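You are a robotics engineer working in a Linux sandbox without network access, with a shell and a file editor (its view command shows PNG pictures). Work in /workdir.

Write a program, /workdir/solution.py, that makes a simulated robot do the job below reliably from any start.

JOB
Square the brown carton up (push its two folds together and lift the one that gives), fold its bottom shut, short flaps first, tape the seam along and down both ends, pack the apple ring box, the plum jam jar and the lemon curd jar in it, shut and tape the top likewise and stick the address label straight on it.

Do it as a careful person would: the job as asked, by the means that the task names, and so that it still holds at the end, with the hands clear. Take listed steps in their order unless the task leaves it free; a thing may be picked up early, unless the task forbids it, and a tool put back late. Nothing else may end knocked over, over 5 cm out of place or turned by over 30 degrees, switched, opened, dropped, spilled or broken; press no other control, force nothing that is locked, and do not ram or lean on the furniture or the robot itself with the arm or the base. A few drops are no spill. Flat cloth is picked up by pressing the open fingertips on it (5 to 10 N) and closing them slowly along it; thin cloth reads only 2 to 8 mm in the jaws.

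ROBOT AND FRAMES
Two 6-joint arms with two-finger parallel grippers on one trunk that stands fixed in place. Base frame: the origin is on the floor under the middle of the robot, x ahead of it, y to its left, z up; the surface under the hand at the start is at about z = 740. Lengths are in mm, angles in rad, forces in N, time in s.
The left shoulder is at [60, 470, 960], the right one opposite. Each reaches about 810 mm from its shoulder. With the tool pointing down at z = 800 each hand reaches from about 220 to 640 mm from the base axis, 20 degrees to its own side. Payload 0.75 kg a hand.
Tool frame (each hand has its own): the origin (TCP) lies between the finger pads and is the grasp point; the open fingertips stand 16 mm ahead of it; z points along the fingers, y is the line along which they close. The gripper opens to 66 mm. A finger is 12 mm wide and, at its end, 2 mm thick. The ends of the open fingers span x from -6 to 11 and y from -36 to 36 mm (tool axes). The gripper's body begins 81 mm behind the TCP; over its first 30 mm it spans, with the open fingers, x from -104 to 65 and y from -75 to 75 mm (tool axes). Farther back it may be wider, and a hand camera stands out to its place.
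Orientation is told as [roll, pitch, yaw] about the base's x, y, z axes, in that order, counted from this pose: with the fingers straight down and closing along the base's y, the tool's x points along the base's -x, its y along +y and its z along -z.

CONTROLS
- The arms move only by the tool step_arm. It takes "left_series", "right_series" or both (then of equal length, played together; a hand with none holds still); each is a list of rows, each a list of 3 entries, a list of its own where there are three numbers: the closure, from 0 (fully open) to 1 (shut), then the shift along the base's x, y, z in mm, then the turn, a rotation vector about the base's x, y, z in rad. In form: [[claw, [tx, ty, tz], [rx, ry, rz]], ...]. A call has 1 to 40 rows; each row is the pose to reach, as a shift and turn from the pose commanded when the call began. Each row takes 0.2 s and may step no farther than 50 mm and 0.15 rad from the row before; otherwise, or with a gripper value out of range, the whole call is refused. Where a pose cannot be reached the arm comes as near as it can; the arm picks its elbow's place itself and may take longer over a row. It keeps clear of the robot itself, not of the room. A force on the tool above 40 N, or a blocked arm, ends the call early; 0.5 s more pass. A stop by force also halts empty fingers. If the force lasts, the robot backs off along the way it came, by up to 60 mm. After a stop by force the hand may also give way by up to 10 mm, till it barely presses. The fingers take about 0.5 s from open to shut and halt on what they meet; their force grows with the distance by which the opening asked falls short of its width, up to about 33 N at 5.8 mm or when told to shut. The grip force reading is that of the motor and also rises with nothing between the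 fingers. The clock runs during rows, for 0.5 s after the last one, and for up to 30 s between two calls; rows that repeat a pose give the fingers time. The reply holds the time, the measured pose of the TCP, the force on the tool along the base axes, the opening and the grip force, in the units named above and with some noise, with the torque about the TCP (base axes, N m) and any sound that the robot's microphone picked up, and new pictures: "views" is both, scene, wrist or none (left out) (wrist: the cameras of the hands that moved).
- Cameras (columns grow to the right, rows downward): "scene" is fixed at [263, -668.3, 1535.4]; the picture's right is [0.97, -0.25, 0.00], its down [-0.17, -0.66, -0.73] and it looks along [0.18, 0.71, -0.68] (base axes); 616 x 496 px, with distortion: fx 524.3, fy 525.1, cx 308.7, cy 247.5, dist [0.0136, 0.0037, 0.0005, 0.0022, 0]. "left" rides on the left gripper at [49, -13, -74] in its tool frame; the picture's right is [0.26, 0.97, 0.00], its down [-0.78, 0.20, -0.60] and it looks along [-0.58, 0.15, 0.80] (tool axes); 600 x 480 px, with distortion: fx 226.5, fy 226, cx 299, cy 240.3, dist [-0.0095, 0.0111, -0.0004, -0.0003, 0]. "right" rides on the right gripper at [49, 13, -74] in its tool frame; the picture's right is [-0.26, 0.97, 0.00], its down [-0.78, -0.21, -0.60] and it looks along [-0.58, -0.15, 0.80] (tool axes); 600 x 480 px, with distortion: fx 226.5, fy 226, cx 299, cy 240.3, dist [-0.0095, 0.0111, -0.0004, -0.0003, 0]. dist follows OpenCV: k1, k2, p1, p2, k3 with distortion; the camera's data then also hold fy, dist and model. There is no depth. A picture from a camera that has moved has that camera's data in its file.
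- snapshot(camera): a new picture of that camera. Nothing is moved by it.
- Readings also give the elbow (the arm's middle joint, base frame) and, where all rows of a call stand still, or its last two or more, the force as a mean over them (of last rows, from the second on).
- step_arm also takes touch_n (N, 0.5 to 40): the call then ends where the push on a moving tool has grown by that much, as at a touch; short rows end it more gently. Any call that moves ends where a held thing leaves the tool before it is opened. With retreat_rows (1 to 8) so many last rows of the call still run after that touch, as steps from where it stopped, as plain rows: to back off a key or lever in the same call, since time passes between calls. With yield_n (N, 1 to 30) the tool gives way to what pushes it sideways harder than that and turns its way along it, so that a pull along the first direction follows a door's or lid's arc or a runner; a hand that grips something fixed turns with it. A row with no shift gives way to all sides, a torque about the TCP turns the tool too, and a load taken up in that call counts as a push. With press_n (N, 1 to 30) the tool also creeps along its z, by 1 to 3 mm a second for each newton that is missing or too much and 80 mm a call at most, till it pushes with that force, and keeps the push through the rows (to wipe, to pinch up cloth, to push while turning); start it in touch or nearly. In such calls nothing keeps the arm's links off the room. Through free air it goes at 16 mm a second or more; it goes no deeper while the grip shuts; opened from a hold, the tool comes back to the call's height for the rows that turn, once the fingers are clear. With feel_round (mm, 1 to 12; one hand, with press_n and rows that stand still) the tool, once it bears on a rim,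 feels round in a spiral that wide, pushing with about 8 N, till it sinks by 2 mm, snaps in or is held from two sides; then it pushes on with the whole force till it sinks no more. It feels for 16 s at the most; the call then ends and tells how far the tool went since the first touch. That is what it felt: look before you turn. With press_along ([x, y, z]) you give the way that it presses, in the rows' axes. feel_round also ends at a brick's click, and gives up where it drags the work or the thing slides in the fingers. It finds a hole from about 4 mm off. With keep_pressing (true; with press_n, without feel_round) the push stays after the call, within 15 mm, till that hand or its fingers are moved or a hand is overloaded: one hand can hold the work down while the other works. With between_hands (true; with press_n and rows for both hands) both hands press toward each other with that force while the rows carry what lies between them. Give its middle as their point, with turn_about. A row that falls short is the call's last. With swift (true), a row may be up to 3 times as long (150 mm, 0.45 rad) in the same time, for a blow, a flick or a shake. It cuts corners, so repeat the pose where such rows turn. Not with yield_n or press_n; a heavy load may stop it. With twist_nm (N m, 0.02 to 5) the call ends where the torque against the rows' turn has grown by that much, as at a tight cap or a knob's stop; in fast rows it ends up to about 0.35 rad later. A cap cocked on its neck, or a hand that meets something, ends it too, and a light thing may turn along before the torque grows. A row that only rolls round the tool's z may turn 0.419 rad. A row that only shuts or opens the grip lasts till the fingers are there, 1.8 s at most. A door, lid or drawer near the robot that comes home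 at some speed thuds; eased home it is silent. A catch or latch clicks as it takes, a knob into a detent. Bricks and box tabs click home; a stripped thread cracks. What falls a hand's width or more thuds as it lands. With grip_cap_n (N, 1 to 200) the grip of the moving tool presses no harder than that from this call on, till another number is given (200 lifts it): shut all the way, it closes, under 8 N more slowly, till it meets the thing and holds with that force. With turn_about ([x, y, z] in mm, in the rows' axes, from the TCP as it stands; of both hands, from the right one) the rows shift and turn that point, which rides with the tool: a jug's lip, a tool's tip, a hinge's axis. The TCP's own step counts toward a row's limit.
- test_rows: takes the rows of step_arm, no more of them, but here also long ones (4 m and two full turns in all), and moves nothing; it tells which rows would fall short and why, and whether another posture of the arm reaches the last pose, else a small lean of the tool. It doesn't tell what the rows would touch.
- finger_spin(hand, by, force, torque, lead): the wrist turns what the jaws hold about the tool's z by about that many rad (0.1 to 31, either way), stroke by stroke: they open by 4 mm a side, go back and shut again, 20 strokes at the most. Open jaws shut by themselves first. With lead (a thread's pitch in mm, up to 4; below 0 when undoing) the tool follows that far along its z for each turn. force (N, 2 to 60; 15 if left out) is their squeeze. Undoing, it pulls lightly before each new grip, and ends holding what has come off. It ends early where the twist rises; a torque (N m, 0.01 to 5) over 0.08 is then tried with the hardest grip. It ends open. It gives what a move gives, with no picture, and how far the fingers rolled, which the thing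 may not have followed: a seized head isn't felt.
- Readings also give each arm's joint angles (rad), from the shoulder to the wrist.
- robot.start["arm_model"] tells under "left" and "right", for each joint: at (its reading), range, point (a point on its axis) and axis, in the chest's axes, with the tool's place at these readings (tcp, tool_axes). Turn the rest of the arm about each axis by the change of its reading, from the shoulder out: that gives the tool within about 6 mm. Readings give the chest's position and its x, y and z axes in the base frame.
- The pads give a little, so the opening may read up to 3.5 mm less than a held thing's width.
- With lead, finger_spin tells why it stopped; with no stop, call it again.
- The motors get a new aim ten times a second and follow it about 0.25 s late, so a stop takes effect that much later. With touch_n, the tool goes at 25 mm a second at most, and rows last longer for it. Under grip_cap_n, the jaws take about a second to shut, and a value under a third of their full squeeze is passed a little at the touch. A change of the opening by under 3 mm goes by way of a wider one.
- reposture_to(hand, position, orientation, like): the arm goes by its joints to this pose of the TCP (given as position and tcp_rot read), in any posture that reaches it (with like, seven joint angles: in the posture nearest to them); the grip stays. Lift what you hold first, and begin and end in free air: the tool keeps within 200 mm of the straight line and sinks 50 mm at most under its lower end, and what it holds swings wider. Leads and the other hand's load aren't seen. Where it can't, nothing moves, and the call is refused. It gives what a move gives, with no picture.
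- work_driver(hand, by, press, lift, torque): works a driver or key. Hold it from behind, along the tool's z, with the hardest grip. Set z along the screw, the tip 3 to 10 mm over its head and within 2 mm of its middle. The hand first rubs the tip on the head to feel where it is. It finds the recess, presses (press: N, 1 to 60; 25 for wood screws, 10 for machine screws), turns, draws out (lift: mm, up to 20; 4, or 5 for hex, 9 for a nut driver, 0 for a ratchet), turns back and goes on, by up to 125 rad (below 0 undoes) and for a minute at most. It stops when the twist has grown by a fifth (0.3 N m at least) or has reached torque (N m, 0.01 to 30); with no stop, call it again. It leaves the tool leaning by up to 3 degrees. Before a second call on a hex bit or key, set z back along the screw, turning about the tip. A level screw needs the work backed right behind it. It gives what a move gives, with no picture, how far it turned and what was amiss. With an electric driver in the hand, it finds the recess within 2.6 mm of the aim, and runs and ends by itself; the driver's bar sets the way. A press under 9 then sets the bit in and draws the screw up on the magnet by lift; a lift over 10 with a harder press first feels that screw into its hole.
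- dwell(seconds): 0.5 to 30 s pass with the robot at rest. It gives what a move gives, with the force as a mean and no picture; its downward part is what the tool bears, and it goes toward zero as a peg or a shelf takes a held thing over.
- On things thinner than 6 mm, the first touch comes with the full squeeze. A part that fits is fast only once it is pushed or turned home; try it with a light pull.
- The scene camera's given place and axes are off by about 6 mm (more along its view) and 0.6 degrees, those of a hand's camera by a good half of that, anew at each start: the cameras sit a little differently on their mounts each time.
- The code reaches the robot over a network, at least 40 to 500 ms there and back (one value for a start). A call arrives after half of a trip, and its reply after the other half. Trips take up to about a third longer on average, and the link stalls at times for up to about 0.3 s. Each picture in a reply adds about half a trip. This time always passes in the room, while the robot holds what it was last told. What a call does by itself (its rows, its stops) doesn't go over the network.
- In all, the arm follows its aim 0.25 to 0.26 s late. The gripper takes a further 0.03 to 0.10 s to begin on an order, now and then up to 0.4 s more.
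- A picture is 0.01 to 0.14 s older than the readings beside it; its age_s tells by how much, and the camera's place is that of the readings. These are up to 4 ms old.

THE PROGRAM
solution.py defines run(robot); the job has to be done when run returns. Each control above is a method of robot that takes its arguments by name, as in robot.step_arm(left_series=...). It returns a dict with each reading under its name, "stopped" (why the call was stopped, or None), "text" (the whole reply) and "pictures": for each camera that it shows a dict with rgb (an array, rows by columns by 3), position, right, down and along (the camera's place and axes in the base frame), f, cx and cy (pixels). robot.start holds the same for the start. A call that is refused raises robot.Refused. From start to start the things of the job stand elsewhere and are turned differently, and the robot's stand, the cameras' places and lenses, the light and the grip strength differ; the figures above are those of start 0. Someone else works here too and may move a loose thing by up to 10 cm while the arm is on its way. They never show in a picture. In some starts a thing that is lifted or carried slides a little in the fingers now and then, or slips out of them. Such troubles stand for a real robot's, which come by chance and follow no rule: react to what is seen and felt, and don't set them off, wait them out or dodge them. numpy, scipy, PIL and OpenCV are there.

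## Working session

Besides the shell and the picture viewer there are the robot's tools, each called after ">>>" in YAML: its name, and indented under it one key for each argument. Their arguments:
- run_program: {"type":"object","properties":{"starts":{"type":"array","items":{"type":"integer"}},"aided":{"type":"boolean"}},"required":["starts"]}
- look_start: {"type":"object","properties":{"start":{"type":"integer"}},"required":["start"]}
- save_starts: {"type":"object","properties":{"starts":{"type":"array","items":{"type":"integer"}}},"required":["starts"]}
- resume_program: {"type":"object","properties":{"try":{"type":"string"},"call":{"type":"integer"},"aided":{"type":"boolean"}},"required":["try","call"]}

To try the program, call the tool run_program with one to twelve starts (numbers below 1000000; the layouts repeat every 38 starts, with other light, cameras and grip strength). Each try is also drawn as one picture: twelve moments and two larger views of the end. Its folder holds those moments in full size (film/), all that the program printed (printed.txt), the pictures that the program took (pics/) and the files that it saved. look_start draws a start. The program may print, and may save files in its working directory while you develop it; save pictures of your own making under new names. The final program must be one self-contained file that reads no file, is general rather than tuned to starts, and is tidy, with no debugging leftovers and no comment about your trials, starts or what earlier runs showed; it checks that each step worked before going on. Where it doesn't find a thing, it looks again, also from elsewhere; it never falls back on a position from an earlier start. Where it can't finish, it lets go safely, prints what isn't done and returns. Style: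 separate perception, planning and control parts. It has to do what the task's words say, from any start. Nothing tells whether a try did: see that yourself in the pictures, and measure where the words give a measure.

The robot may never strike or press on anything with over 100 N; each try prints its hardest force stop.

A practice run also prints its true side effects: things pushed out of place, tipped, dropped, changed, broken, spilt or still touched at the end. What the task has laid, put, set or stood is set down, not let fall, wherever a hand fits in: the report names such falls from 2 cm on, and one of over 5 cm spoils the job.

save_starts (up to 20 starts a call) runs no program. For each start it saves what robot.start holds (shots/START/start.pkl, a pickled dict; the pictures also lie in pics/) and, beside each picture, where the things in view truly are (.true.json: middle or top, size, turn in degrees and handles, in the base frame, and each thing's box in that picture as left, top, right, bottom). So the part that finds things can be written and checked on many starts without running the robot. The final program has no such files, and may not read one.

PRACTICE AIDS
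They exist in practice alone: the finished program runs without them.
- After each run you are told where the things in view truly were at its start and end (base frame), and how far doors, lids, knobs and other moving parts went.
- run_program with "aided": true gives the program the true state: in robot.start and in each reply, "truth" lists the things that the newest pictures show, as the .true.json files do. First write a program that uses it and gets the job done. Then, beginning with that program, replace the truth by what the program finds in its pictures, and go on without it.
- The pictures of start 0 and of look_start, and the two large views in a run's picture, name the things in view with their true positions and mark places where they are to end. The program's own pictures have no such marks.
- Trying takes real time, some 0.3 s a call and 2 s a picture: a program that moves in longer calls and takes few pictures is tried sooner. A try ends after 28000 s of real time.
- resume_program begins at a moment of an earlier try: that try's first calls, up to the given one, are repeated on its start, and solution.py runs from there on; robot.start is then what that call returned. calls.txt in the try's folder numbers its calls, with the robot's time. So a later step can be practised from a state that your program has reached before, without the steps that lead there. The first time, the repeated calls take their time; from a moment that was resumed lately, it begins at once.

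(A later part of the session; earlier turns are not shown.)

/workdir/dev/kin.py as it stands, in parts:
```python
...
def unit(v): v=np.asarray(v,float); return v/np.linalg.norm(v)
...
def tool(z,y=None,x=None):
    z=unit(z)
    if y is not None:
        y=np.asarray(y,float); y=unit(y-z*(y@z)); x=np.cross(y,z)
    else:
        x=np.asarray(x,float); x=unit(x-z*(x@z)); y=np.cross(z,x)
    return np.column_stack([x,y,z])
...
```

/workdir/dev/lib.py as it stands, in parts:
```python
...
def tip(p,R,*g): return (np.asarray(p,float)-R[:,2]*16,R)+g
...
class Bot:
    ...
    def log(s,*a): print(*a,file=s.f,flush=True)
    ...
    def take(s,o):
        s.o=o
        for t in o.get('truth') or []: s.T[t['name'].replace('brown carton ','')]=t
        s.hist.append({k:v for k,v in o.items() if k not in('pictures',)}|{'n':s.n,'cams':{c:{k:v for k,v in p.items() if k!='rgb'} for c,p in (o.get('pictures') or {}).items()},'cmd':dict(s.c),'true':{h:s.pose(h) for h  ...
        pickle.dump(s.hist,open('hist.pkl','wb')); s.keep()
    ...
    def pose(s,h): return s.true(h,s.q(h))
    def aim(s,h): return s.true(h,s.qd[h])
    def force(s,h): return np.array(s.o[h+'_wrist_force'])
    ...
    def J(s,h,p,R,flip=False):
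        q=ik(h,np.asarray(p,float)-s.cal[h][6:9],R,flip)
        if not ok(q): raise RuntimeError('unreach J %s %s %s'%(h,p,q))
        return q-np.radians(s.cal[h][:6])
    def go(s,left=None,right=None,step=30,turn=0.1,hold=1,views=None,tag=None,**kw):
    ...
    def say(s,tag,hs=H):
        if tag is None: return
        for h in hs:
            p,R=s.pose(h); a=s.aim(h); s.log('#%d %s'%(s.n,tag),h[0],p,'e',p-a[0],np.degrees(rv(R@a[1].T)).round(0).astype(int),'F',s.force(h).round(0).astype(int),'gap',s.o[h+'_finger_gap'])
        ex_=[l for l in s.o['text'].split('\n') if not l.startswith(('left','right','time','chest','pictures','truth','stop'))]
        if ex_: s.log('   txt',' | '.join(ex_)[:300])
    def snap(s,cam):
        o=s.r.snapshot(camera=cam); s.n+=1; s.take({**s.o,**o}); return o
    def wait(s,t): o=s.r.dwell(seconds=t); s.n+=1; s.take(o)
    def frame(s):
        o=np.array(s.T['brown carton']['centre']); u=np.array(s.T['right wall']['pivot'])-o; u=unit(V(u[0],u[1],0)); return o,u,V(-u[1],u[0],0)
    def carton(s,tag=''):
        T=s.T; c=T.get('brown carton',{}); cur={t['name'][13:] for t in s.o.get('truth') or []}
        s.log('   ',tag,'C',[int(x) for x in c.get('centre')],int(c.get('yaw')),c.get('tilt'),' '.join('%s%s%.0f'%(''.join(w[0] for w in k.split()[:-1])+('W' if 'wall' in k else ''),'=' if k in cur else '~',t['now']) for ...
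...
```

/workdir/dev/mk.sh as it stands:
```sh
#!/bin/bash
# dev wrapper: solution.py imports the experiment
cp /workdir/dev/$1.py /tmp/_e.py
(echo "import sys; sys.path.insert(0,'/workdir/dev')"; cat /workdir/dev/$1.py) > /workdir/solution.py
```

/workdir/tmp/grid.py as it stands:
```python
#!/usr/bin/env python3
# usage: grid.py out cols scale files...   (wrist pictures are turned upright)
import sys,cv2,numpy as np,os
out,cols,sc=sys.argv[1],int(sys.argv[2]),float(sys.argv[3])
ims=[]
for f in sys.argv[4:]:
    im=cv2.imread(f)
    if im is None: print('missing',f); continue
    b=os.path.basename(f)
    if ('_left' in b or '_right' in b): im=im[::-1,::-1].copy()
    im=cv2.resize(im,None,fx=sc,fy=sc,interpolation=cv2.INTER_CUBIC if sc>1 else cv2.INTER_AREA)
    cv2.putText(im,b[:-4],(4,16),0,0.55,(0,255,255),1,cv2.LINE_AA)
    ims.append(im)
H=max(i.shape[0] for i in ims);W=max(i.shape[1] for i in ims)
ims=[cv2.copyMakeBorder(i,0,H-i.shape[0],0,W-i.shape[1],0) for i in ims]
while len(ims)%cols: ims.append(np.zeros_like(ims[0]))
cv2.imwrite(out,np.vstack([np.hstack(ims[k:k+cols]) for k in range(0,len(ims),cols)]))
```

```bash
cd /workdir; R=$(tmp/L); cat $R/log.txt
```

```text
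== variant 28 5
#4 in l [477.3  84.4 774.6] e [13.3 -6.1 21.5] [-2 -1  3] F [ 3 -1 14] gap 45.5
#4 in r [ 468.4 -267.2  759.8] e [ 1.  -1.8 -2.1] [0 0 0] F [-4 -2  2] gap 45.8
     C [465, 5, 744] -89 0 lW=2 rW=2
#5 p3 l [475.9  80.7 768.7] e [11.9 -2.8 15.6] [-1 -1  2] F [-1  2 11] gap 45.9
#5 p3 r [ 468.6 -259.4  770. ] e [ 1.3 -4.5 -4. ] [-1  0  0] F [ 0 -2 -3] gap 45.8
      th 2.0 [466.0, 10.0, 745.0] 1
#6 p3 l [475.8  81.9 768.6] e [11.8 -1.6 15.5] [-1 -1  2] F [-3  4 13] gap 46.2
#6 p3 r [ 476.2 -258.6  769. ] e [  9.1 -23.7  -3.9] [-1  0 -1] F [ -4 -11   1] gap 45.8
      th 2.0 [467.0, 12.0, 744.0] 1
#7 p8 l [476.2  82.9 769.7] e [12.2 -0.6 16.6] [-1 -1  2] F [-3  8 17] gap 46.2
#7 p8 r [ 475.2 -255.8  792.4] e [  8.1 -23.6  -8.8] [-2  0 -1] F [ 1 -8 -5] gap 45.8
      th 2.0 [467.0, 13.0, 750.0] 5
#8 p14 l [476.2  83.5 768.5] e [12.1 -0.  15.3] [-1 -1  2] F [-1  3 13] gap 46.0
#8 p14 r [ 467.  -224.8  830.9] e [ 0.   1.  -3.7] [0 0 0] F [ 0  1 -3] gap 45.8
      th 2.0 [467.0, 13.0, 745.0] 2
== variant 10 5
#13 in l [450.8 145.7 757.4] e [ 3.  10.9  2.7] [1 1 2] F [-16  15  16] gap 44.7
#13 in r [ 508.1 -232.2  760.7] e [ 10.2 -19.4  -1.2] [-1 -1  0] F [-5 -9  3] gap 46.2
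     C [464, 35, 744] -81 0 lW=2 rW=2
#14 p3 l [451.5 145.6 757.4] e [ 2.8 17.8  2.6] [2 1 2] F [-22  22  20] gap 43.6
#14 p3 r [ 509.4 -232.5  766.7] e [ 13.  -30.1  -7.3] [-1  0 -1] F [  1 -10  -4] gap 46.0
      th 2.0 [465.0, 35.0, 745.0] 1
#15 p3 l [451.6 145.5 757.4] e [ 2.9 17.6  2.6] [2 1 2] F [-22  22  21] gap 43.6
#15 p3 r [ 518.1 -231.6  768.9] e [ 24.5 -49.   -4. ] [-2 -1 -2] F [ -4 -18   1] gap 46.0
      th 2.0 [468.0, 36.0, 746.0] 1
#16 p8 l [451.6 145.5 757.4] e [ 2.9 17.6  2.6] [2 1 2] F [-21  23  21] gap 43.6
#16 p8 r [ 517.9 -229.9  794.3] e [ 24.7 -49.9  -6.9] [-2  0 -2] F [  2 -14  -2] gap 46.0
      th 2.0 [468.0, 36.0, 753.0] 5
#17 p14 l [451.7 145.4 757.4] e [ 3.  17.5  2.6] [2 1 2] F [-21  22  21] gap 43.6
#17 p14 r [ 519.2 -224.3  830.4] e [ 27.  -50.7  -4.2] [-2 -1 -2] F [  2 -14   0] gap 46.0
      th 2.0 [468.0, 37.0, 764.0] 11
== variant 28 35
#22 in l [458.3 136.  773.5] e [11.2 -6.4 20.3] [-2 -1  1] F [-3  3 21] gap 46.2
#22 in r [ 505.  -221.7  761.1] e [ 6.4 -6.6  0.6] [ 0 -1 -1] F [-4 -5  5] gap 46.1
     C [462, 50, 744] -83 0 lW=2 rW=2
#23 p3 l [461.2 132.5 771.6] e [13.1 -3.1 18.4] [-2 -1  2] F [-2  4 20] gap 46.0
#23 p3 r [ 500.1 -213.   766.6] e [ 2.9 -8.2 -6. ] [-1  0 -1] F [ 1 -3 -4] gap 46.1
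      th 2.0 [456.0, 58.0, 744.0] 1
#24 p3 l [461.4 132.2 771.5] e [13.3 -3.3 18.3] [-2 -1  2] F [ 0  4 20] gap 46.1
#24 p3 r [ 502.9 -198.1  770.4] e [  8.6 -13.1  -1.1] [-1 -1 -2] F [-5 -5  3] gap 46.1
      th 2.0 [444.0, 70.0, 744.0] 0
#25 p8 l [461.5 132.  771.4] e [13.4 -3.5 18.2] [-2 -1  2] F [ 0  3 20] gap 46.1
#25 p8 r [ 493.  -184.4  794.3] e [-1.3  0.3 -4.1] [0 0 0] F [ 6  2 -3] gap 46.3
      th 2.0 [444.0, 71.0, 744.0] 0
#26 p14 l [461.5 131.9 771.3] e [13.4 -3.6 18.1] [-2 -1  2] F [ 0  2 18] gap 46.1
#26 p14 r [ 493.  -178.1  827.1] e [-0.3  0.2 -4.7] [0 0 0] F [ 0  1 -3] gap 46.3
      th 2.0 [444.0, 71.0, 744.0] 0
== variant 10 40
#31 in l [450.8 178.4 757.2] e [6.8 7.7 2.4] [0 0 1] F [-4  7  5] gap 45.8
#31 in r [ 455.5 -206.5  761.1] e [ 11.5 -20.7   0.6] [-1 -1 -2] F [-10 -15  15] gap 47.0
     C [444, 67, 744] -90 0 lW=2 rW=2
#32 p3 l [454.5 179.9 757.2] e [10.5 16.1  2.4] [1 0 0] F [-8 11  8] gap 46.4
#32 p3 r [ 456.5 -204.4  764. ] e [ 12.5 -29.1  -8.5] [-1  0 -1] F [ -1 -13  -4] gap 46.3
      th 2.0 [447.0, 69.0, 744.0] 1
#33 p3 l [454.6 179.4 757.1] e [10.6 15.6  2.3] [1 0 0] F [-6 11  8] gap 46.4
#33 p3 r [ 460.2 -204.4  760.8] e [ 16.2 -49.  -10.7] [-2  0 -1] F [-16 -28  11] gap 47.6
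      th 2.0 [447.0, 68.0, 744.0] 0
#34 p8 l [455.1 180.2 757.2] e [11.1 16.4  2.4] [1 0 1] F [-6 11  8] gap 46.4
#34 p8 r [ 463.2 -206.   779.3] e [ 19.2 -49.9 -18.2] [-3 -1 -2] F [ -1 -25  -3] gap 47.1
      th 2.0 [449.0, 69.0, 749.0] 4
#35 p14 l [455.3 180.6 757.1] e [11.3 16.8  2.3] [1 0 1] F [-7 11 11] gap 46.3
#35 p14 r [ 467.4 -189.4  827.5] e [ 23.4 -39.8  -3.4] [-2 -1 -3] F [ -7 -20   5] gap 47.0
      th 28.1 [450.0, 68.0, 744.0] 1
```

```bash
cd /workdir; tail -3 runs/014_start0/calls.txt | cut -c1-200; cat > dev/e5.py <<'E'
from lib import *
def run(robot):
    b=Bot(robot)
    def th(): return b.T['left wall']['now']
    o,u,v=b.frame(); o[2]=742
    def RL(t): t=np.radians(t); return tool(u*np.sin(t)-Z*np.cos(t),y=v)
    def RR(t): t=np.radians(t); return tool(-u*np.sin(t)-Z*np.cos(t),y=-v)
    def dirn(a): return u*np.cos(np.radians(a))+Z*np.sin(np.radians(a))
    piv=o+u*105
    for a,ph,kl,kr,tl,tr,vw in ((40,0,20,40,10,40,0),(50,8,30,35,12,35,0),(60,18,30,30,15,30,0),(75,28,28,28,18,25,0),(90,37,25,25,20,22,1),(105,42,25,25,24,20,0),(115,45,25,25,28,20,1),(105,42,15,15,24,20,0),(90,37,10,10,20,20,0),(80,25,5,5,20,20,0),(70,15,5,5,20,20,1),(60,5,0,0,20,20,0),(50,0,0,0,20,20,1)):
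        l=piv+210*dirn(180-ph); r=piv+160*dirn(a-ph); d=unit(l-r)
        b.go(left=tip(l+d*(6-kl)-Z*3,RL(tl)),right=tip(r+d*(kr-6)-Z*5,RR(tr)),step=8,views='scene' if vw else None,tag='a%d'%a); b.carton()
    b.go(left=(b.aim('left')[0]-u*30+Z*30,),right=(b.aim('right')[0]+u*80,),step=8,views='scene'); b.carton()
    b.wait(10); b.snap('scene'); b.carton()
E
dev/mk.sh e5
```

```text
34 83.2 s step_arm
35 86.2 s step_arm
36 86.5 s snapshot
```

>>> resume_program:
  try: "014_start0"
  call: 35
  aided: true

```text
start 0: the program ran to its end; ended at 124 s after 16 calls; force stops 1, the hardest at 40 N; side effects: none; picture: runs/015_start0/film.png
truly, at the start (base frame, mm): brown carton middle [465.0, -14.0, 744.0], turned -89.0 degrees; apple ring box middle [408.0, 199.0, 771.0], turned 111.0 degrees; brown carton inside top [422.0, -15.0, 825.0], turned -89.0 degrees; plum jam jar middle [296.0, 109.0, 775.0], turned 28.0 degrees; lemon curd jar middle [309.0, 197.0, 775.0], turned 20.0 degrees; address label middle [569.0, 248.0, 815.0], turned -124.0 degrees; brown carton left bottom flap middle [379.0, 9.0, 750.0], turned to 0.0 degrees (shut 90.0, open 0.0); brown carton front bottom flap middle [376.0, -16.0, 744.0], turned to 0.0 degrees (shut 90.0, open 0.0); brown carton back bottom flap middle [379.0, -176.0, 753.0], turned to 0.0 degrees (shut 90.0, open 0.0); brown carton left wall middle [464.0, 11.0, 750.0], turned to 2.0 degrees (shut 90.0, open 0.0); brown carton right bottom flap middle [383.0, -201.0, 747.0], turned to -0.0 degrees (shut 90.0, open 0.0); brown carton back wall middle [467.0, -174.0, 753.0], turned to 178.0 degrees (shut 90.0, open 0.0); brown carton right wall middle [468.0, -199.0, 747.0], turned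 to 2.0 degrees (shut 90.0, open 0.0); brown carton left top flap middle [549.0, 13.0, 750.0], turned to 0.0 degrees (shut 90.0, open 0.0); brown carton front top flap middle [553.0, -12.0, 744.0], turned to 0.0 degrees (shut 90.0, open 0.0); brown carton back top flap middle [556.0, -172.0, 753.0], turned to 0.0 degrees (shut 90.0, open 0.0)
truly, at the end (base frame, mm): brown carton middle [449.0, 48.0, 744.0], turned -87.0 degrees; apple ring box middle [376.0, 294.0, 771.0], turned 105.0 degrees; brown carton inside top [407.0, 46.0, 825.0], turned -87.0 degrees; plum jam jar middle [289.0, 111.0, 775.0], turned 35.0 degrees; lemon curd jar middle [309.0, 197.0, 775.0], turned 20.0 degrees; address label middle [569.0, 249.0, 815.0], turned -124.0 degrees; brown carton left wall middle [448.0, 73.0, 750.0], turned to 2.0 degrees (shut 90.0, open 0.0); label feeder middle [591.0, 234.0, 777.0], turned -124.0 degrees; brown carton left top flap middle [533.0, 77.0, 750.0], turned to -0.0 degrees (shut 90.0, open 0.0); brown carton left bottom flap middle [363.0, 69.0, 750.0], turned to 0.0 degrees (shut 90.0, open 0.0); brown carton right wall middle [458.0, -137.0, 747.0], turned to 2.0 degrees (shut 90.0, open 0.0); brown carton back wall middle [457.0, -112.0, 753.0], turned to 178.0 degrees (shut 90.0, open 0.0); brown carton right top flap middle [543.0, -133.0, 747.0], turned to -0.0 degrees (shut 90.0, open 0.0); brown carton right bottom flap middle [374.0, -141.0, 747.0], turned to -0.0 degrees (shut 90.0, open 0.0); brown carton front bottom flap middle [360.0, 43.0, 744.0], turned to 0.0 degrees (shut 90.0, open 0.0); brown carton back top flap middle [546.0, -107.0, 753.0], turned to 0.0 degrees (shut 90.0, open 0.0)
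truly, parts that move: brown carton left bottom flap turns from 90 (shut) to 0 (open) degrees: 0 at the start, 0 to 0 on the way, 0 at the end; brown carton front bottom flap turns from 90 (shut) to 0 (open) degrees: 0 at the start, 0 to 0.4 on the way, 0 at the end; brown carton back bottom flap turns from 90 (shut) to 0 (open) degrees: 0 at the start, 0 to 0 on the way, 0 at the end; brown carton left wall turns from 90 (shut) to 0 (open) degrees: 2 at the start, 2 to 2 on the way, 2 at the end; brown carton right bottom flap turns from 90 (shut) to 0 (open) degrees: -0 at the start, -0 to -0 on the way, -0 at the end; brown carton back wall turns from 90 (shut) to 0 (open) degrees: 178 at the start, 178 to 178 on the way, 178 at the end; brown carton right wall turns from 90 (shut) to 0 (open) degrees: 2 at the start, 2 to 2 on the way, 2 at the end; brown carton left top flap turns from 90 (shut) to 0 (open) degrees: 0 at the start, 0 to 0 on the way, -0 at the end
```

```bash
cd /workdir; R=$(tmp/L); cat $R/log.txt; python3 tmp/grid.py tmp/a.png 3 0.75 $(ls $R/pics/*_scene.png | tail -n 6)
```

```text
NO STATE
#1 a40 l [447.4 161.5 757.6] e [ 1.   1.2 -1.2] [0 0 0] F [-3  3  2] gap 45.8
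#1 a40 r [ 459.9 -138.5  850.3] e [2.1 0.7 8.2] [ 0 -1  0] F [-4 -3  1] gap 46.1
     C [449, 50, 744] -87 0 lW=2 rW=2
#2 a50 l [445.8 149.1 786.5] e [-1.1  0.2 -3. ] [0 0 0] F [ 2 -2 -3] gap 45.8
#2 a50 r [ 460.3 -138.1  857.4] e [2.5 0.6 7. ] [ 0 -1  0] F [ 2  1 -3] gap 46.1
     C [449, 48, 744] -87 0 lW=2 rW=2
#3 a60 l [444.9 140.3 818.1] e [-2.2 -0.7 -4.4] [0 0 0] F [ 0  0 -3] gap 45.8
#3 a60 r [ 460.8 -140.3  861.6] e [2.8 1.6 6.8] [ 0 -1  0] F [-1  0 -4] gap 46.1
     C [449, 48, 744] -87 0 lW=2 rW=2
#4 a75 l [446.3 129.8 849.5] e [-1.2  0.5 -4.7] [0 0 0] F [ 1  0 -4] gap 45.8
#4 a75 r [ 460.5 -131.4  875.1] e [3.  1.4 7.9] [ 0 -1  0] F [-2 -1 -1] gap 46.1
     C [449, 48, 744] -87 0 lW=2 rW=2
#5 a90 l [446.4 116.3 876.3] e [-1.8  1.1 -4.2] [0 0 0] F [ 0  0 -4] gap 45.8
#5 a90 r [ 460.1 -121.6  889.1] e [3.  0.6 9.6] [ 0 -1  0] F [-5 -4 -1] gap 46.1
     C [449, 48, 744] -87 0 lW=2 rW=2
#6 a105 l [447.  104.2 891. ] e [-1.5 -0.4 -3.3] [0 0 0] F [ 2 -3 -2] gap 45.8
#6 a105 r [459.  -97.1 904. ] e [2.8 0.9 9.6] [ 0 -1  1] F [-5 -4 -1] gap 46.1
     C [449, 48, 744] -87 0 lW=2 rW=2
#7 a115 l [446.8  98.5 896.6] e [-2.   0.5 -5.2] [0 0 0] F [ 4 -3 -1] gap 45.8
#7 a115 r [458.3 -79.1 912.2] e [ 2.8  0.9 10. ] [ 0 -1  1] F [-6 -4  0] gap 46.1
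     C [449, 48, 744] -87 0 lW=2 rW=2
#8 a105 l [446.5 115.2 889.7] e [-1.7  0.6 -4.6] [0 0 0] F [ 6 -3 -2] gap 45.8
#8 a105 r [ 458.6 -106.1  900.2] e [2.  1.8 5.7] [ 0 -1  0] F [7 5 0] gap 46.1
     C [449, 48, 744] -87 0 lW=2 rW=2
#9 a90 l [446.2 130.  878.6] e [-1.3 -0.2 -1.8] [0 0 0] F [0 0 1] gap 45.8
#9 a90 r [ 460.8 -135.   886.2] e [3.1 1.6 6.4] [ 0 -1  0] F [ 7  4 -1] gap 46.1
     C [449, 48, 744] -87 0 lW=2 rW=2
#10 a80 l [445.1 157.1 840.8] e [-1.4 -0.7 -1.8] [0 0 0] F [ 0 -1  2] gap 45.8
#10 a80 r [ 459.4 -136.   888.5] e [1.6 1.1 5.3] [0 0 1] F [ 1  1 -3] gap 46.1
     C [449, 48, 744] -87 0 lW=2 rW=2
#11 a70 l [443.7 169.8 806. ] e [-2.3 -0.4 -2.1] [0 0 0] F [ 0 -2  1] gap 45.8
#11 a70 r [ 460.1 -136.6  889.7] e [2.4 0.4 6.3] [ 0 -1  0] F [ 2  2 -2] gap 46.1
     C [449, 48, 744] -87 0 lW=2 rW=2
#12 a60 l [444.6 180.  769.6] e [-1.  -1.2 -0.7] [0 0 0] F [1 0 4] gap 45.8
#12 a60 r [ 457.8 -141.   891. ] e [-0.1  0.7  5.8] [ 0 -1  1] F [ 1  1 -2] gap 46.1
     C [449, 48, 744] -87 0 lW=2 rW=2
#13 a50 l [445.3 179.9 758.2] e [-0.2 -2.1  6.4] [0 0 0] F [-7  6 18] gap 44.7
#13 a50 r [ 461.  -150.7  883. ] e [2.7 2.  6.2] [ 0 -1  0] F [ 5  3 -1] gap 46.1
     C [449, 48, 744] -87 0 lW=2 rW=2
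     C [449, 48, 744] -87 0 lW=2 rW=2
     C [449, 48, 744] -87 0 lW=2 rW=2
```

View /workdir/tmp/a.png

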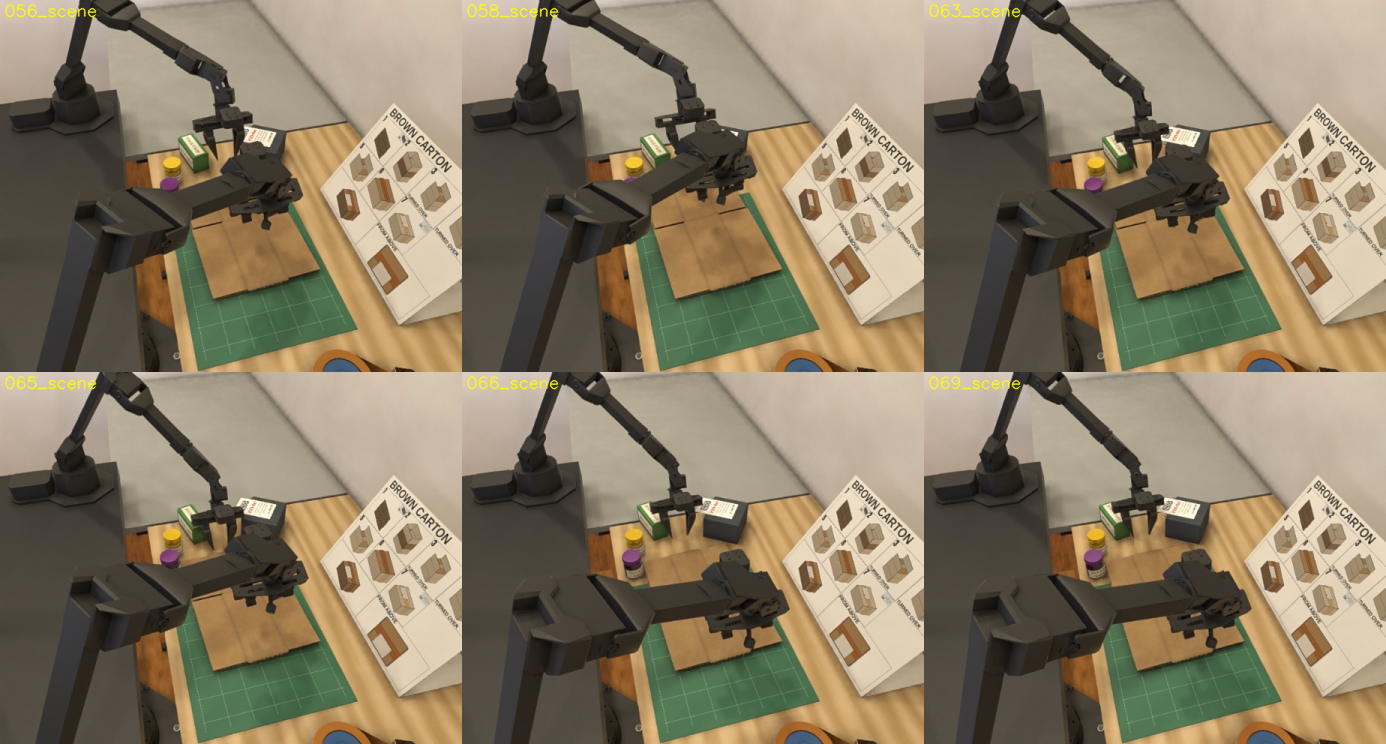

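```bash
cd /workdir; cat >> dev/lib.py <<'E'
def variant():
    f='/workdir/tmp/counter'; n=int(open(f).read()) if os.path.exists(f) else 0
    open(f,'w').write(str(n+1)); return n
E
cat >> dev/mk.sh <<'E'
echo ${2:-0} > /workdir/tmp/counter
E
cat > dev/e5.py <<'E'
from lib import *
def run(robot):
    b=Bot(robot); n=variant()
    def th(): return b.T['left wall']['now']
    tl,tr,zr=((22,40,3),(10,20,2))[n]
    o,u,v=b.frame(); o[2]=742
    def RL(t): t=np.radians(t); return tool(u*np.sin(t)-Z*np.cos(t),y=-v)
    def RR(t): t=np.radians(t); return tool(-u*np.sin(t)-Z*np.cos(t),y=-v)
    def dirn(a): return u*np.cos(np.radians(a))+Z*np.sin(np.radians(a))
    L=o-u*105; Rf=o+u*265; b.log('== variant',tl,tr)
    b.go(left=[b.J('left',*tip(L-u*16+Z*150,RL(10)))],right=[tip(Rf+u*16+Z*150,RR(20),.3)],hold=3)
    b.go(left=tip(L-u*16+Z*20,RL(tl),.3),right=tip(Rf+u*12+Z*20,RR(min(tr,25))),hold=2)
    b.go(left=tip(L-u*8-Z*3,RL(tl)),right=tip(Rf+u*10+Z*(zr+3),RR(min(tr,25))),step=6,tag='dn')
    b.go(left=tip(L+u*0-Z*5,RL(tl)),right=tip(Rf-u*12+Z*(zr+3),RR(tr)),step=6,tag='in');b.carton()
    b.go(right=tip(Rf-u*25+Z*(zr+3),RR(tr)),step=6,tag='in2',views='wrist');b.carton()
    b.go(right=tip(Rf-u*30+Z*25,RR(tr)),step=6,tag='lift');b.carton()
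    for f in (12,16,20,24,28,30):
        o_=robot.step_arm(right_series=[[.3,[0,0,0],[0,0,0]]]*10,press_n=f,press_along=[float(x) for x in -dirn(3)]); b.n+=1; b.take(o_); b.say('f%d'%f); b.log('   ',o_['stopped'],th()); b.carton()
        if th()>5 or o_['stopped']: break
    b.snap('scene')
E
dev/mk.sh e5
```

```text
(no output)
```

>>> run_program:
  starts: [0,0]
  aided: true

```text
start 0: the program ran to its end; ended at 25 s after 11 calls; force stops 0; side effects: pc carton right is still touched; pc carton left is still touched; picture: runs/016_start0/film.png
truly, at the start (base frame, mm): brown carton middle [465.0, -14.0, 744.0], turned -89.0 degrees; apple ring box middle [408.0, 199.0, 771.0], turned 111.0 degrees; brown carton inside top [422.0, -15.0, 825.0], turned -89.0 degrees; plum jam jar middle [296.0, 109.0, 775.0], turned 28.0 degrees; lemon curd jar middle [309.0, 197.0, 775.0], turned 20.0 degrees; address label middle [569.0, 248.0, 815.0], turned -124.0 degrees; brown carton left bottom flap middle [379.0, 9.0, 750.0], turned to 0.0 degrees (shut 90.0, open 0.0); brown carton front bottom flap middle [376.0, -16.0, 744.0], turned to 0.0 degrees (shut 90.0, open 0.0); brown carton back bottom flap middle [379.0, -176.0, 753.0], turned to 0.0 degrees (shut 90.0, open 0.0); brown carton left wall middle [464.0, 11.0, 750.0], turned to 2.0 degrees (shut 90.0, open 0.0); brown carton right bottom flap middle [383.0, -201.0, 747.0], turned to -0.0 degrees (shut 90.0, open 0.0); brown carton back wall middle [467.0, -174.0, 753.0], turned to 178.0 degrees (shut 90.0, open 0.0); brown carton right wall middle [468.0, -199.0, 747.0], turned to 2.0 degrees (shut 90.0, open 0.0); brown carton left top flap middle [549.0, 13.0, 750.0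], turned to 0.0 degrees (shut 90.0, open 0.0); brown carton front top flap middle [553.0, -12.0, 744.0], turned to 0.0 degrees (shut 90.0, open 0.0); brown carton back top flap middle [556.0, -172.0, 753.0], turned to 0.0 degrees (shut 90.0, open 0.0)
truly, at the end (base frame, mm): brown carton middle [483.0, -4.0, 747.0], turned -89.0 degrees; apple ring box middle [476.0, 209.0, 771.0], turned 107.0 degrees; brown carton inside top [441.0, 0.0, 829.0], turned -89.0 degrees; plum jam jar middle [296.0, 109.0, 775.0], turned 28.0 degrees; lemon curd jar middle [309.0, 197.0, 775.0], turned 20.0 degrees; address label middle [569.0, 248.0, 815.0], turned -124.0 degrees; brown carton left wall middle [482.0, 22.0, 753.0], turned to 2.0 degrees (shut 90.0, open 0.0); brown carton right wall middle [485.0, -188.0, 760.0], turned to 2.0 degrees (shut 90.0, open 0.0); brown carton back wall middle [485.0, -163.0, 765.0], turned to 178.0 degrees (shut 90.0, open 0.0); brown carton right top flap middle [570.0, -187.0, 759.0], turned to -0.0 degrees (shut 90.0, open 0.0); brown carton left top flap middle [567.0, 23.0, 752.0], turned to 0.0 degrees (shut 90.0, open 0.0); brown carton left bottom flap middle [397.0, 21.0, 753.0], turned to 0.0 degrees (shut 90.0, open 0.0); brown carton right bottom flap middle [400.0, -189.0, 760.0], turned to -0.0 degrees (shut 90.0, open 0.0); brown carton back top flap middle [574.0, -162.0, 765.0], turned to 0.0 degrees (shut 90.0, open 0.0); brown carton front top flap middle [572.0, -2.0, 747.0], turned to 0.0 degrees (shut 90.0, open 0.0); brown carton front bottom flap middle [394.0, -5.0, 747.0], turned to 0.1 degrees (shut 90.0, open 0.0)
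truly, parts that move: brown carton left bottom flap turns from 90 (shut) to 0 (open) degrees: 0 at the start, 0 to 0 on the way, 0 at the end; brown carton front bottom flap turns from 90 (shut) to 0 (open) degrees: 0 at the start, 0 to 0.1 on the way, 0.1 at the end; brown carton back bottom flap turns from 90 (shut) to 0 (open) degrees: 0 at the start, 0 to 0 on the way, 0 at the end; brown carton left wall turns from 90 (shut) to 0 (open) degrees: 2 at the start, 2 to 2 on the way, 2 at the end; brown carton right bottom flap turns from 90 (shut) to 0 (open) degrees: -0 at the start, -0 to -0 on the way, -0 at the end; brown carton back wall turns from 90 (shut) to 0 (open) degrees: 178 at the start, 178 to 178 on the way, 178 at the end; brown carton right wall turns from 90 (shut) to 0 (open) degrees: 2 at the start, 2 to 2 on the way, 2 at the end; brown carton left top flap turns from 90 (shut) to 0 (open) degrees: 0 at the start, 0 to 0 on the way, 0 at the end
```

```bash
cd /workdir; ls runs | tail -3; for R in $(ls -d runs/016*); do cat $R/log.txt; done
```

```text
014_start0
015_start0
016_start0
== variant 22 40
#3 dn l [466.8 103.1 760.2] e [ 3.  -1.9  6.4] [-1  0  0] F [-4  4  8] gap 46.1
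#3 dn r [ 467.8 -296.8  761. ] e [ 0.1 -1.1 -1.5] [0 0 0] F [-8 -4  8] gap 47.0
#4 in l [472.  100.1 760.2] e [8.  3.1 8.4] [ 0 -1  0] F [-6 10 11] gap 46.5
#4 in r [ 476.8 -297.5  761.2] e [  9.3 -20.2   0.9] [ 0 -1 -2] F [  0 -10   9] gap 45.8
     C [470, -19, 744] -89 0 lW=2 rW=2
#5 in2 r [ 484.6 -295.7  761.4] e [ 17.2 -31.4   1.1] [ 0 -1 -4] F [ -3 -13   9] gap 45.7
     C [473, -17, 744] -89 0 lW=2 rW=2
#6 lift r [ 480.1 -291.2  774.2] e [ 12.7 -31.9  -5.1] [-1 -1 -2] F [  5 -12  -4] gap 45.7
     C [474, -14, 747] -90 2 lW=2 rW=2
#7 f12 l [477.1 106.8 759.4] e [13.1  9.8  7.6] [ 0 -1  0] F [-4 10 11] gap 46.6
#7 f12 r [ 479.7 -290.4  774.6] e [ 12.3 -31.1  -4.7] [-1 -1 -2] F [  2 -13  -1] gap 45.7
    None 2.0
     C [474, -13, 747] -90 2 lW=2 rW=2
#8 f16 l [479.3 109.4 759.4] e [15.3 12.4  7.6] [ 0 -1  1] F [-4 12 12] gap 46.6
#8 f16 r [ 480.7 -287.8  774.3] e [ 13.4 -28.5  -4.9] [-1 -1 -3] F [ -2 -16   1] gap 45.7
    None 2.0
     C [476, -11, 747] -90 2 lW=2 rW=2
#9 f20 l [484.2 115.8 758.9] e [20.3 18.8  7.1] [ 0 -1  1] F [-5 13 14] gap 46.4
#9 f20 r [ 487.2 -281.8  777.6] e [ 19.8 -22.5  -1.7] [-2 -2 -4] F [ -2 -20   2] gap 45.7
    None 2.0
     C [481, -4, 747] -90 3 lW=2 rW=2
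#10 f24 l [483.9 115.5 759.2] e [20.  18.5  7.3] [ 0 -1  1] F [0 0 4] gap 46.3
#10 f24 r [ 493.1 -282.1  778.8] e [ 25.8 -22.9  -0.4] [-2 -3 -5] F [ 1  0 -1] gap 46.0
    stopped in row 7 (right hand): the arm was blocked (hand on something outside); the commanded pose is now the measured one 2.0
     C [483, -3, 747] -89 3 lW=2 rW=2
```

```bash
cd /workdir; ls runs/016_start0/pics; python3 tmp/grid.py tmp/a.png 1 1.6 $(ls runs/016_start0/pics/*_right.png | tail -1)
```

```text
000_left.json
000_left.png
000_right.json
000_right.png
000_scene.json
000_scene.png
006_right.json
006_right.png
014_scene.json
014_scene.png
```

View /workdir/tmp/a.png

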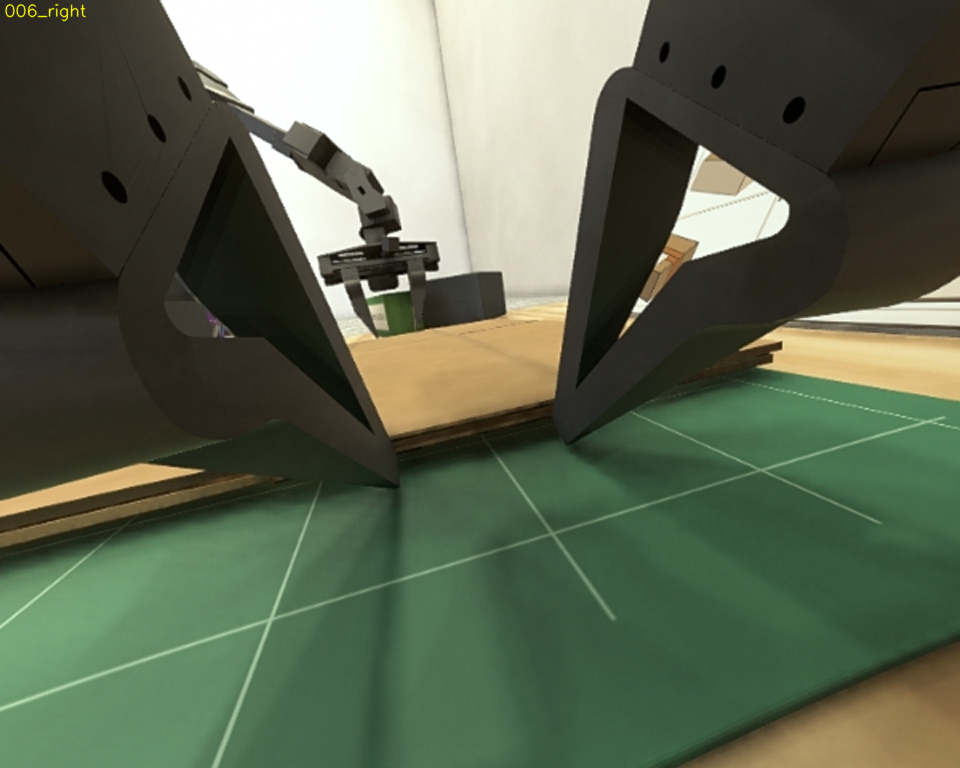

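```bash
cd /workdir; python3 -c "
import cv2,numpy as np
im=cv2.imread('runs/016_start0/pics/006_right.png')[::-1,::-1]
g=lambda a:(255*(a/255.)**.6).astype('uint8')
a=cv2.resize(g(im[235:315,225:375]),None,fx=6,fy=6,interpolation=cv2.INTER_CUBIC)
b=cv2.resize(g(im[280:350,0:180]),None,fx=5,fy=5,interpolation=cv2.INTER_CUBIC)
c=cv2.resize(g(im[200:250,410:500]),None,fx=10,fy=6,interpolation=cv2.INTER_CUBIC)
cv2.imwrite('tmp/a.png',np.vstack([a,b,c]))"
```

```text
(no output)
```

View /workdir/tmp/a.png

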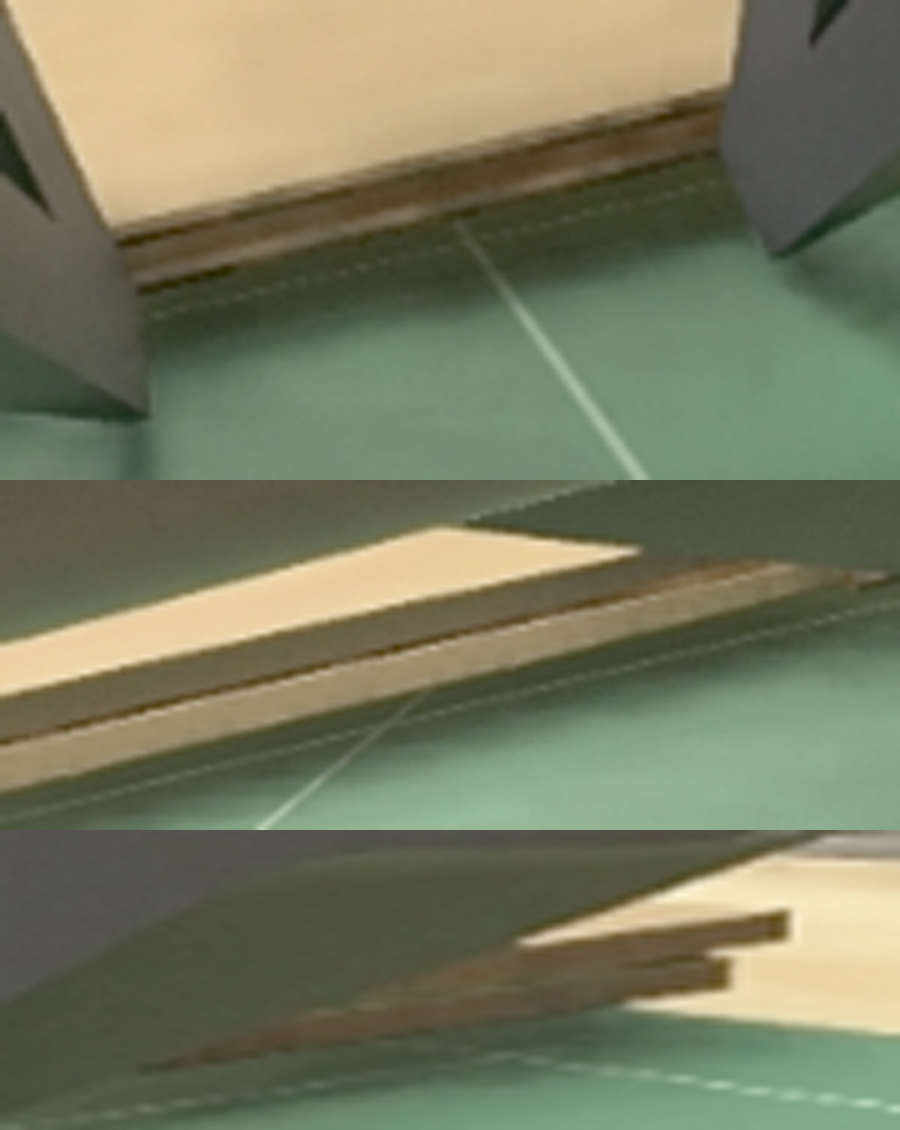

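```bash
cd /workdir; cat > dev/e5.py <<'E'
from lib import *
def run(robot):
    b=Bot(robot)
    def th(): return b.T['left wall']['now']
    o,u,v=b.frame(); o[2]=742
    def RL(t): t=np.radians(t); return tool(u*np.sin(t)-Z*np.cos(t),y=v)
    def RR(t): t=np.radians(t); return tool(-u*np.sin(t)-Z*np.cos(t),y=-v)
    def dirn(a): return u*np.cos(np.radians(a))+Z*np.sin(np.radians(a))
    def tp(h): p,R=b.pose(h); return p+R[:,2]*16
    def st(t): b.log(t,'L',tp('left').round(),b.force('left').round(),'R',tp('right').round(),b.force('right').round(),'th',th(),'z',b.T['brown carton']['centre'][2],b.T['brown carton']['tilt'])
    L=o-u*105; Rf=o+u*265
    b.go(left=[tip(L-u*16+Z*150,RL(10),.3)],right=[tip(Rf+u*16+Z*150,RR(20),.3)],hold=3)
    b.go(left=tip(L-u*16+Z*20,RL(15)),right=tip(Rf+u*12+Z*20,RR(20)),hold=2)
    b.go(left=tip(L-u*8-Z*5,RL(15)),right=tip(Rf+u*10+Z*5,RR(20)),step=6)
    b.go(left=tip(L+u*5-Z*6,RL(15)),right=tip(Rf-u*15+Z*5,RR(20)),step=6);st('in')
    for ph,k,tr in ((3,30,20),(5,48,20),(8,48,23),(11,48,26),(14,48,29),(17,48,32),(20,48,35),(24,48,38)):
        b.go(left=tip(L+u*15-Z*6,RL(15)),right=tip(L+dirn(ph)*(370-k)-v*k*.3,RR(tr)),step=6); st('p%d'%ph)
        if th()>5: break
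    else: return
    o,u,v=b.frame(); o[2]=742; piv=o+u*105
    for a,ph,kl,kr,tl,tr,vw in ((40,0,15,30,15,30,0),(50,8,25,30,15,30,0),(60,18,28,28,15,30,0),(75,28,25,25,18,25,0),(90,37,25,25,20,22,1),(105,42,25,25,24,20,0),(115,45,25,25,28,20,1),(105,42,15,15,24,20,0),(90,37,10,10,20,20,0),(80,25,5,5,20,20,0),(70,15,5,5,20,20,1),(60,5,0,0,20,20,0),(50,0,0,0,20,20,1)):
        l=piv+210*dirn(180-ph); r=piv+160*dirn(a-ph); d=unit(l-r)
        b.go(left=tip(l+d*(8-kl)-Z*3,RL(tl)),right=tip(r+d*(kr-8)-Z*3,RR(tr)),step=8,views='scene' if vw else None); st('a%d'%a)
        if th()<5: return
    b.go(left=(b.aim('left')[0]-u*30+Z*30,),right=(b.aim('right')[0]+u*80,),step=8,views='scene'); b.carton()
    b.wait(10); b.snap('scene'); b.carton()
E
dev/mk.sh e5
```

```text
(no output)
```

>>> run_program:
  starts: [0]
  aided: true

```text
start 0: the program ran to its end; ended at 24 s after 12 calls; force stops 0; side effects: pc carton right is still touched; pc carton left is still touched; picture: runs/017_start0/film.png
truly, at the start (base frame, mm): brown carton middle [465.0, -14.0, 744.0], turned -89.0 degrees; apple ring box middle [408.0, 199.0, 771.0], turned 111.0 degrees; brown carton inside top [422.0, -15.0, 825.0], turned -89.0 degrees; plum jam jar middle [296.0, 109.0, 775.0], turned 28.0 degrees; lemon curd jar middle [309.0, 197.0, 775.0], turned 20.0 degrees; address label middle [569.0, 248.0, 815.0], turned -124.0 degrees; brown carton left bottom flap middle [379.0, 9.0, 750.0], turned to 0.0 degrees (shut 90.0, open 0.0); brown carton front bottom flap middle [376.0, -16.0, 744.0], turned to 0.0 degrees (shut 90.0, open 0.0); brown carton back bottom flap middle [379.0, -176.0, 753.0], turned to 0.0 degrees (shut 90.0, open 0.0); brown carton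 left wall middle [464.0, 11.0, 750.0], turned to 2.0 degrees (shut 90.0, open 0.0); brown carton right bottom flap middle [383.0, -201.0, 747.0], turned to -0.0 degrees (shut 90.0, open 0.0); brown carton back wall middle [467.0, -174.0, 753.0], turned to 178.0 degrees (shut 90.0, open 0.0); brown carton right wall middle [468.0, -199.0, 747.0], turned to 2.0 degrees (shut 90.0, open 0.0); brown carton left top flap middle [549.0, 13.0, 750.0], turned to 0.0 degrees (shut 90.0, open 0.0); brown carton front top flap middle [553.0, -12.0, 744.0], turned to 0.0 degrees (shut 90.0, open 0.0); brown carton back top flap middle [556.0, -172.0, 753.0], turned to 0.0 degrees (shut 90.0, open 0.0)
truly, at the end (base frame, mm): brown carton middle [476.0, 2.0, 780.0], turned -91.0 degrees; apple ring box middle [408.0, 200.0, 771.0], turned 111.0 degrees; brown carton inside top [432.0, 31.0, 855.0], turned -91.0 degrees; plum jam jar middle [296.0, 109.0, 775.0], turned 28.0 degrees; lemon curd jar middle [309.0, 197.0, 775.0], turned 20.0 degrees; address label middle [569.0, 248.0, 815.0], turned -124.0 degrees; brown carton left wall middle [477.0, 28.0, 777.0], turned to 2.0 degrees (shut 90.0, open 0.0); brown carton right wall middle [473.0, -171.0, 847.0], turned to 2.0 degrees (shut 90.0, open 0.0); brown carton left top flap middle [561.0, 27.0, 780.0], turned to 0.0 degrees (shut 90.0, open 0.0); brown carton back wall middle [473.0, -145.0, 844.0], turned to 178.0 degrees (shut 90.0, open 0.0); brown carton right top flap middle [558.0, -171.0, 849.0], turned to -0.0 degrees (shut 90.0, open 0.0); brown carton right bottom flap middle [388.0, -170.0, 844.0], turned to -0.0 degrees (shut 90.0, open 0.0); brown carton left bottom flap middle [392.0, 29.0, 775.0],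 turned to -0.3 degrees (shut 90.0, open 0.0); brown carton front top flap middle [565.0, 1.0, 782.0], turned to 0.0 degrees (shut 90.0, open 0.0); brown carton back top flap middle [562.0, -145.0, 847.0], turned to 0.0 degrees (shut 90.0, open 0.0); brown carton back bottom flap middle [385.0, -144.0, 842.0], turned to 0.0 degrees (shut 90.0, open 0.0)
truly, parts that move: brown carton left bottom flap turns from 90 (shut) to 0 (open) degrees: 0 at the start, -0.3 to 0 on the way, -0.3 at the end; brown carton front bottom flap turns from 90 (shut) to 0 (open) degrees: 0 at the start, 0 to 0 on the way, 0 at the end; brown carton back bottom flap turns from 90 (shut) to 0 (open) degrees: 0 at the start, 0 to 0 on the way, 0 at the end; brown carton left wall turns from 90 (shut) to 0 (open) degrees: 2 at the start, 2 to 2 on the way, 2 at the end; brown carton right bottom flap turns from 90 (shut) to 0 (open) degrees: -0 at the start, -0 to -0 on the way, -0 at the end; brown carton back wall turns from 90 (shut) to 0 (open) degrees: 178 at the start, 178 to 178 on the way, 178 at the end; brown carton right wall turns from 90 (shut) to 0 (open) degrees: 2 at the start, 2 to 2 on the way, 2 at the end; brown carton left top flap turns from 90 (shut) to 0 (open) degrees: 0 at the start, 0 to 0 on the way, 0 at the end
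```

```bash
cd /workdir; R=$(tmp/L); cat $R/log.txt; python3 tmp/grid.py tmp/a.png 3 0.75 $(ls $R/pics/*_scene.png | tail -n 6)
```

```text
in L [475.  96. 742.] [-4. 10.  8.] R [ 472. -280.  746.] [-10. -10.  11.] th 2.0 z 744.0 0
p3 L [486.  97. 743.] [-5. 14.  9.] R [ 468. -279.  752.] [ 6. -9. -4.] th 2.0 z 745.0 1
p5 L [489. 101. 743.] [-5. 15. 13.] R [ 469. -275.  760.] [  0. -17.  -3.] th 2.0 z 748.0 3
p8 L [492. 105. 742.] [-4. 16. 12.] R [ 469. -270.  778.] [  3. -16.  -2.] th 2.0 z 753.0 5
p11 L [493. 106. 743.] [-3. 16. 12.] R [ 470. -267.  795.] [  4. -16.  -0.] th 2.0 z 758.0 8
p14 L [493. 106. 743.] [-3. 15. 12.] R [ 471. -263.  813.] [  3. -16.   0.] th 2.0 z 763.0 11
p17 L [493. 106. 743.] [-4. 15. 12.] R [ 472. -259.  831.] [  4. -17.   2.] th 2.0 z 768.0 14
p20 L [493. 106. 743.] [-4. 15. 12.] R [ 472. -254.  848.] [  1. -18.   3.] th 2.0 z 773.0 16
p24 L [493. 106. 742.] [-3. 15. 12.] R [ 476. -246.  872.] [ -2. -19.   5.] th 2.0 z 780.0 20
```

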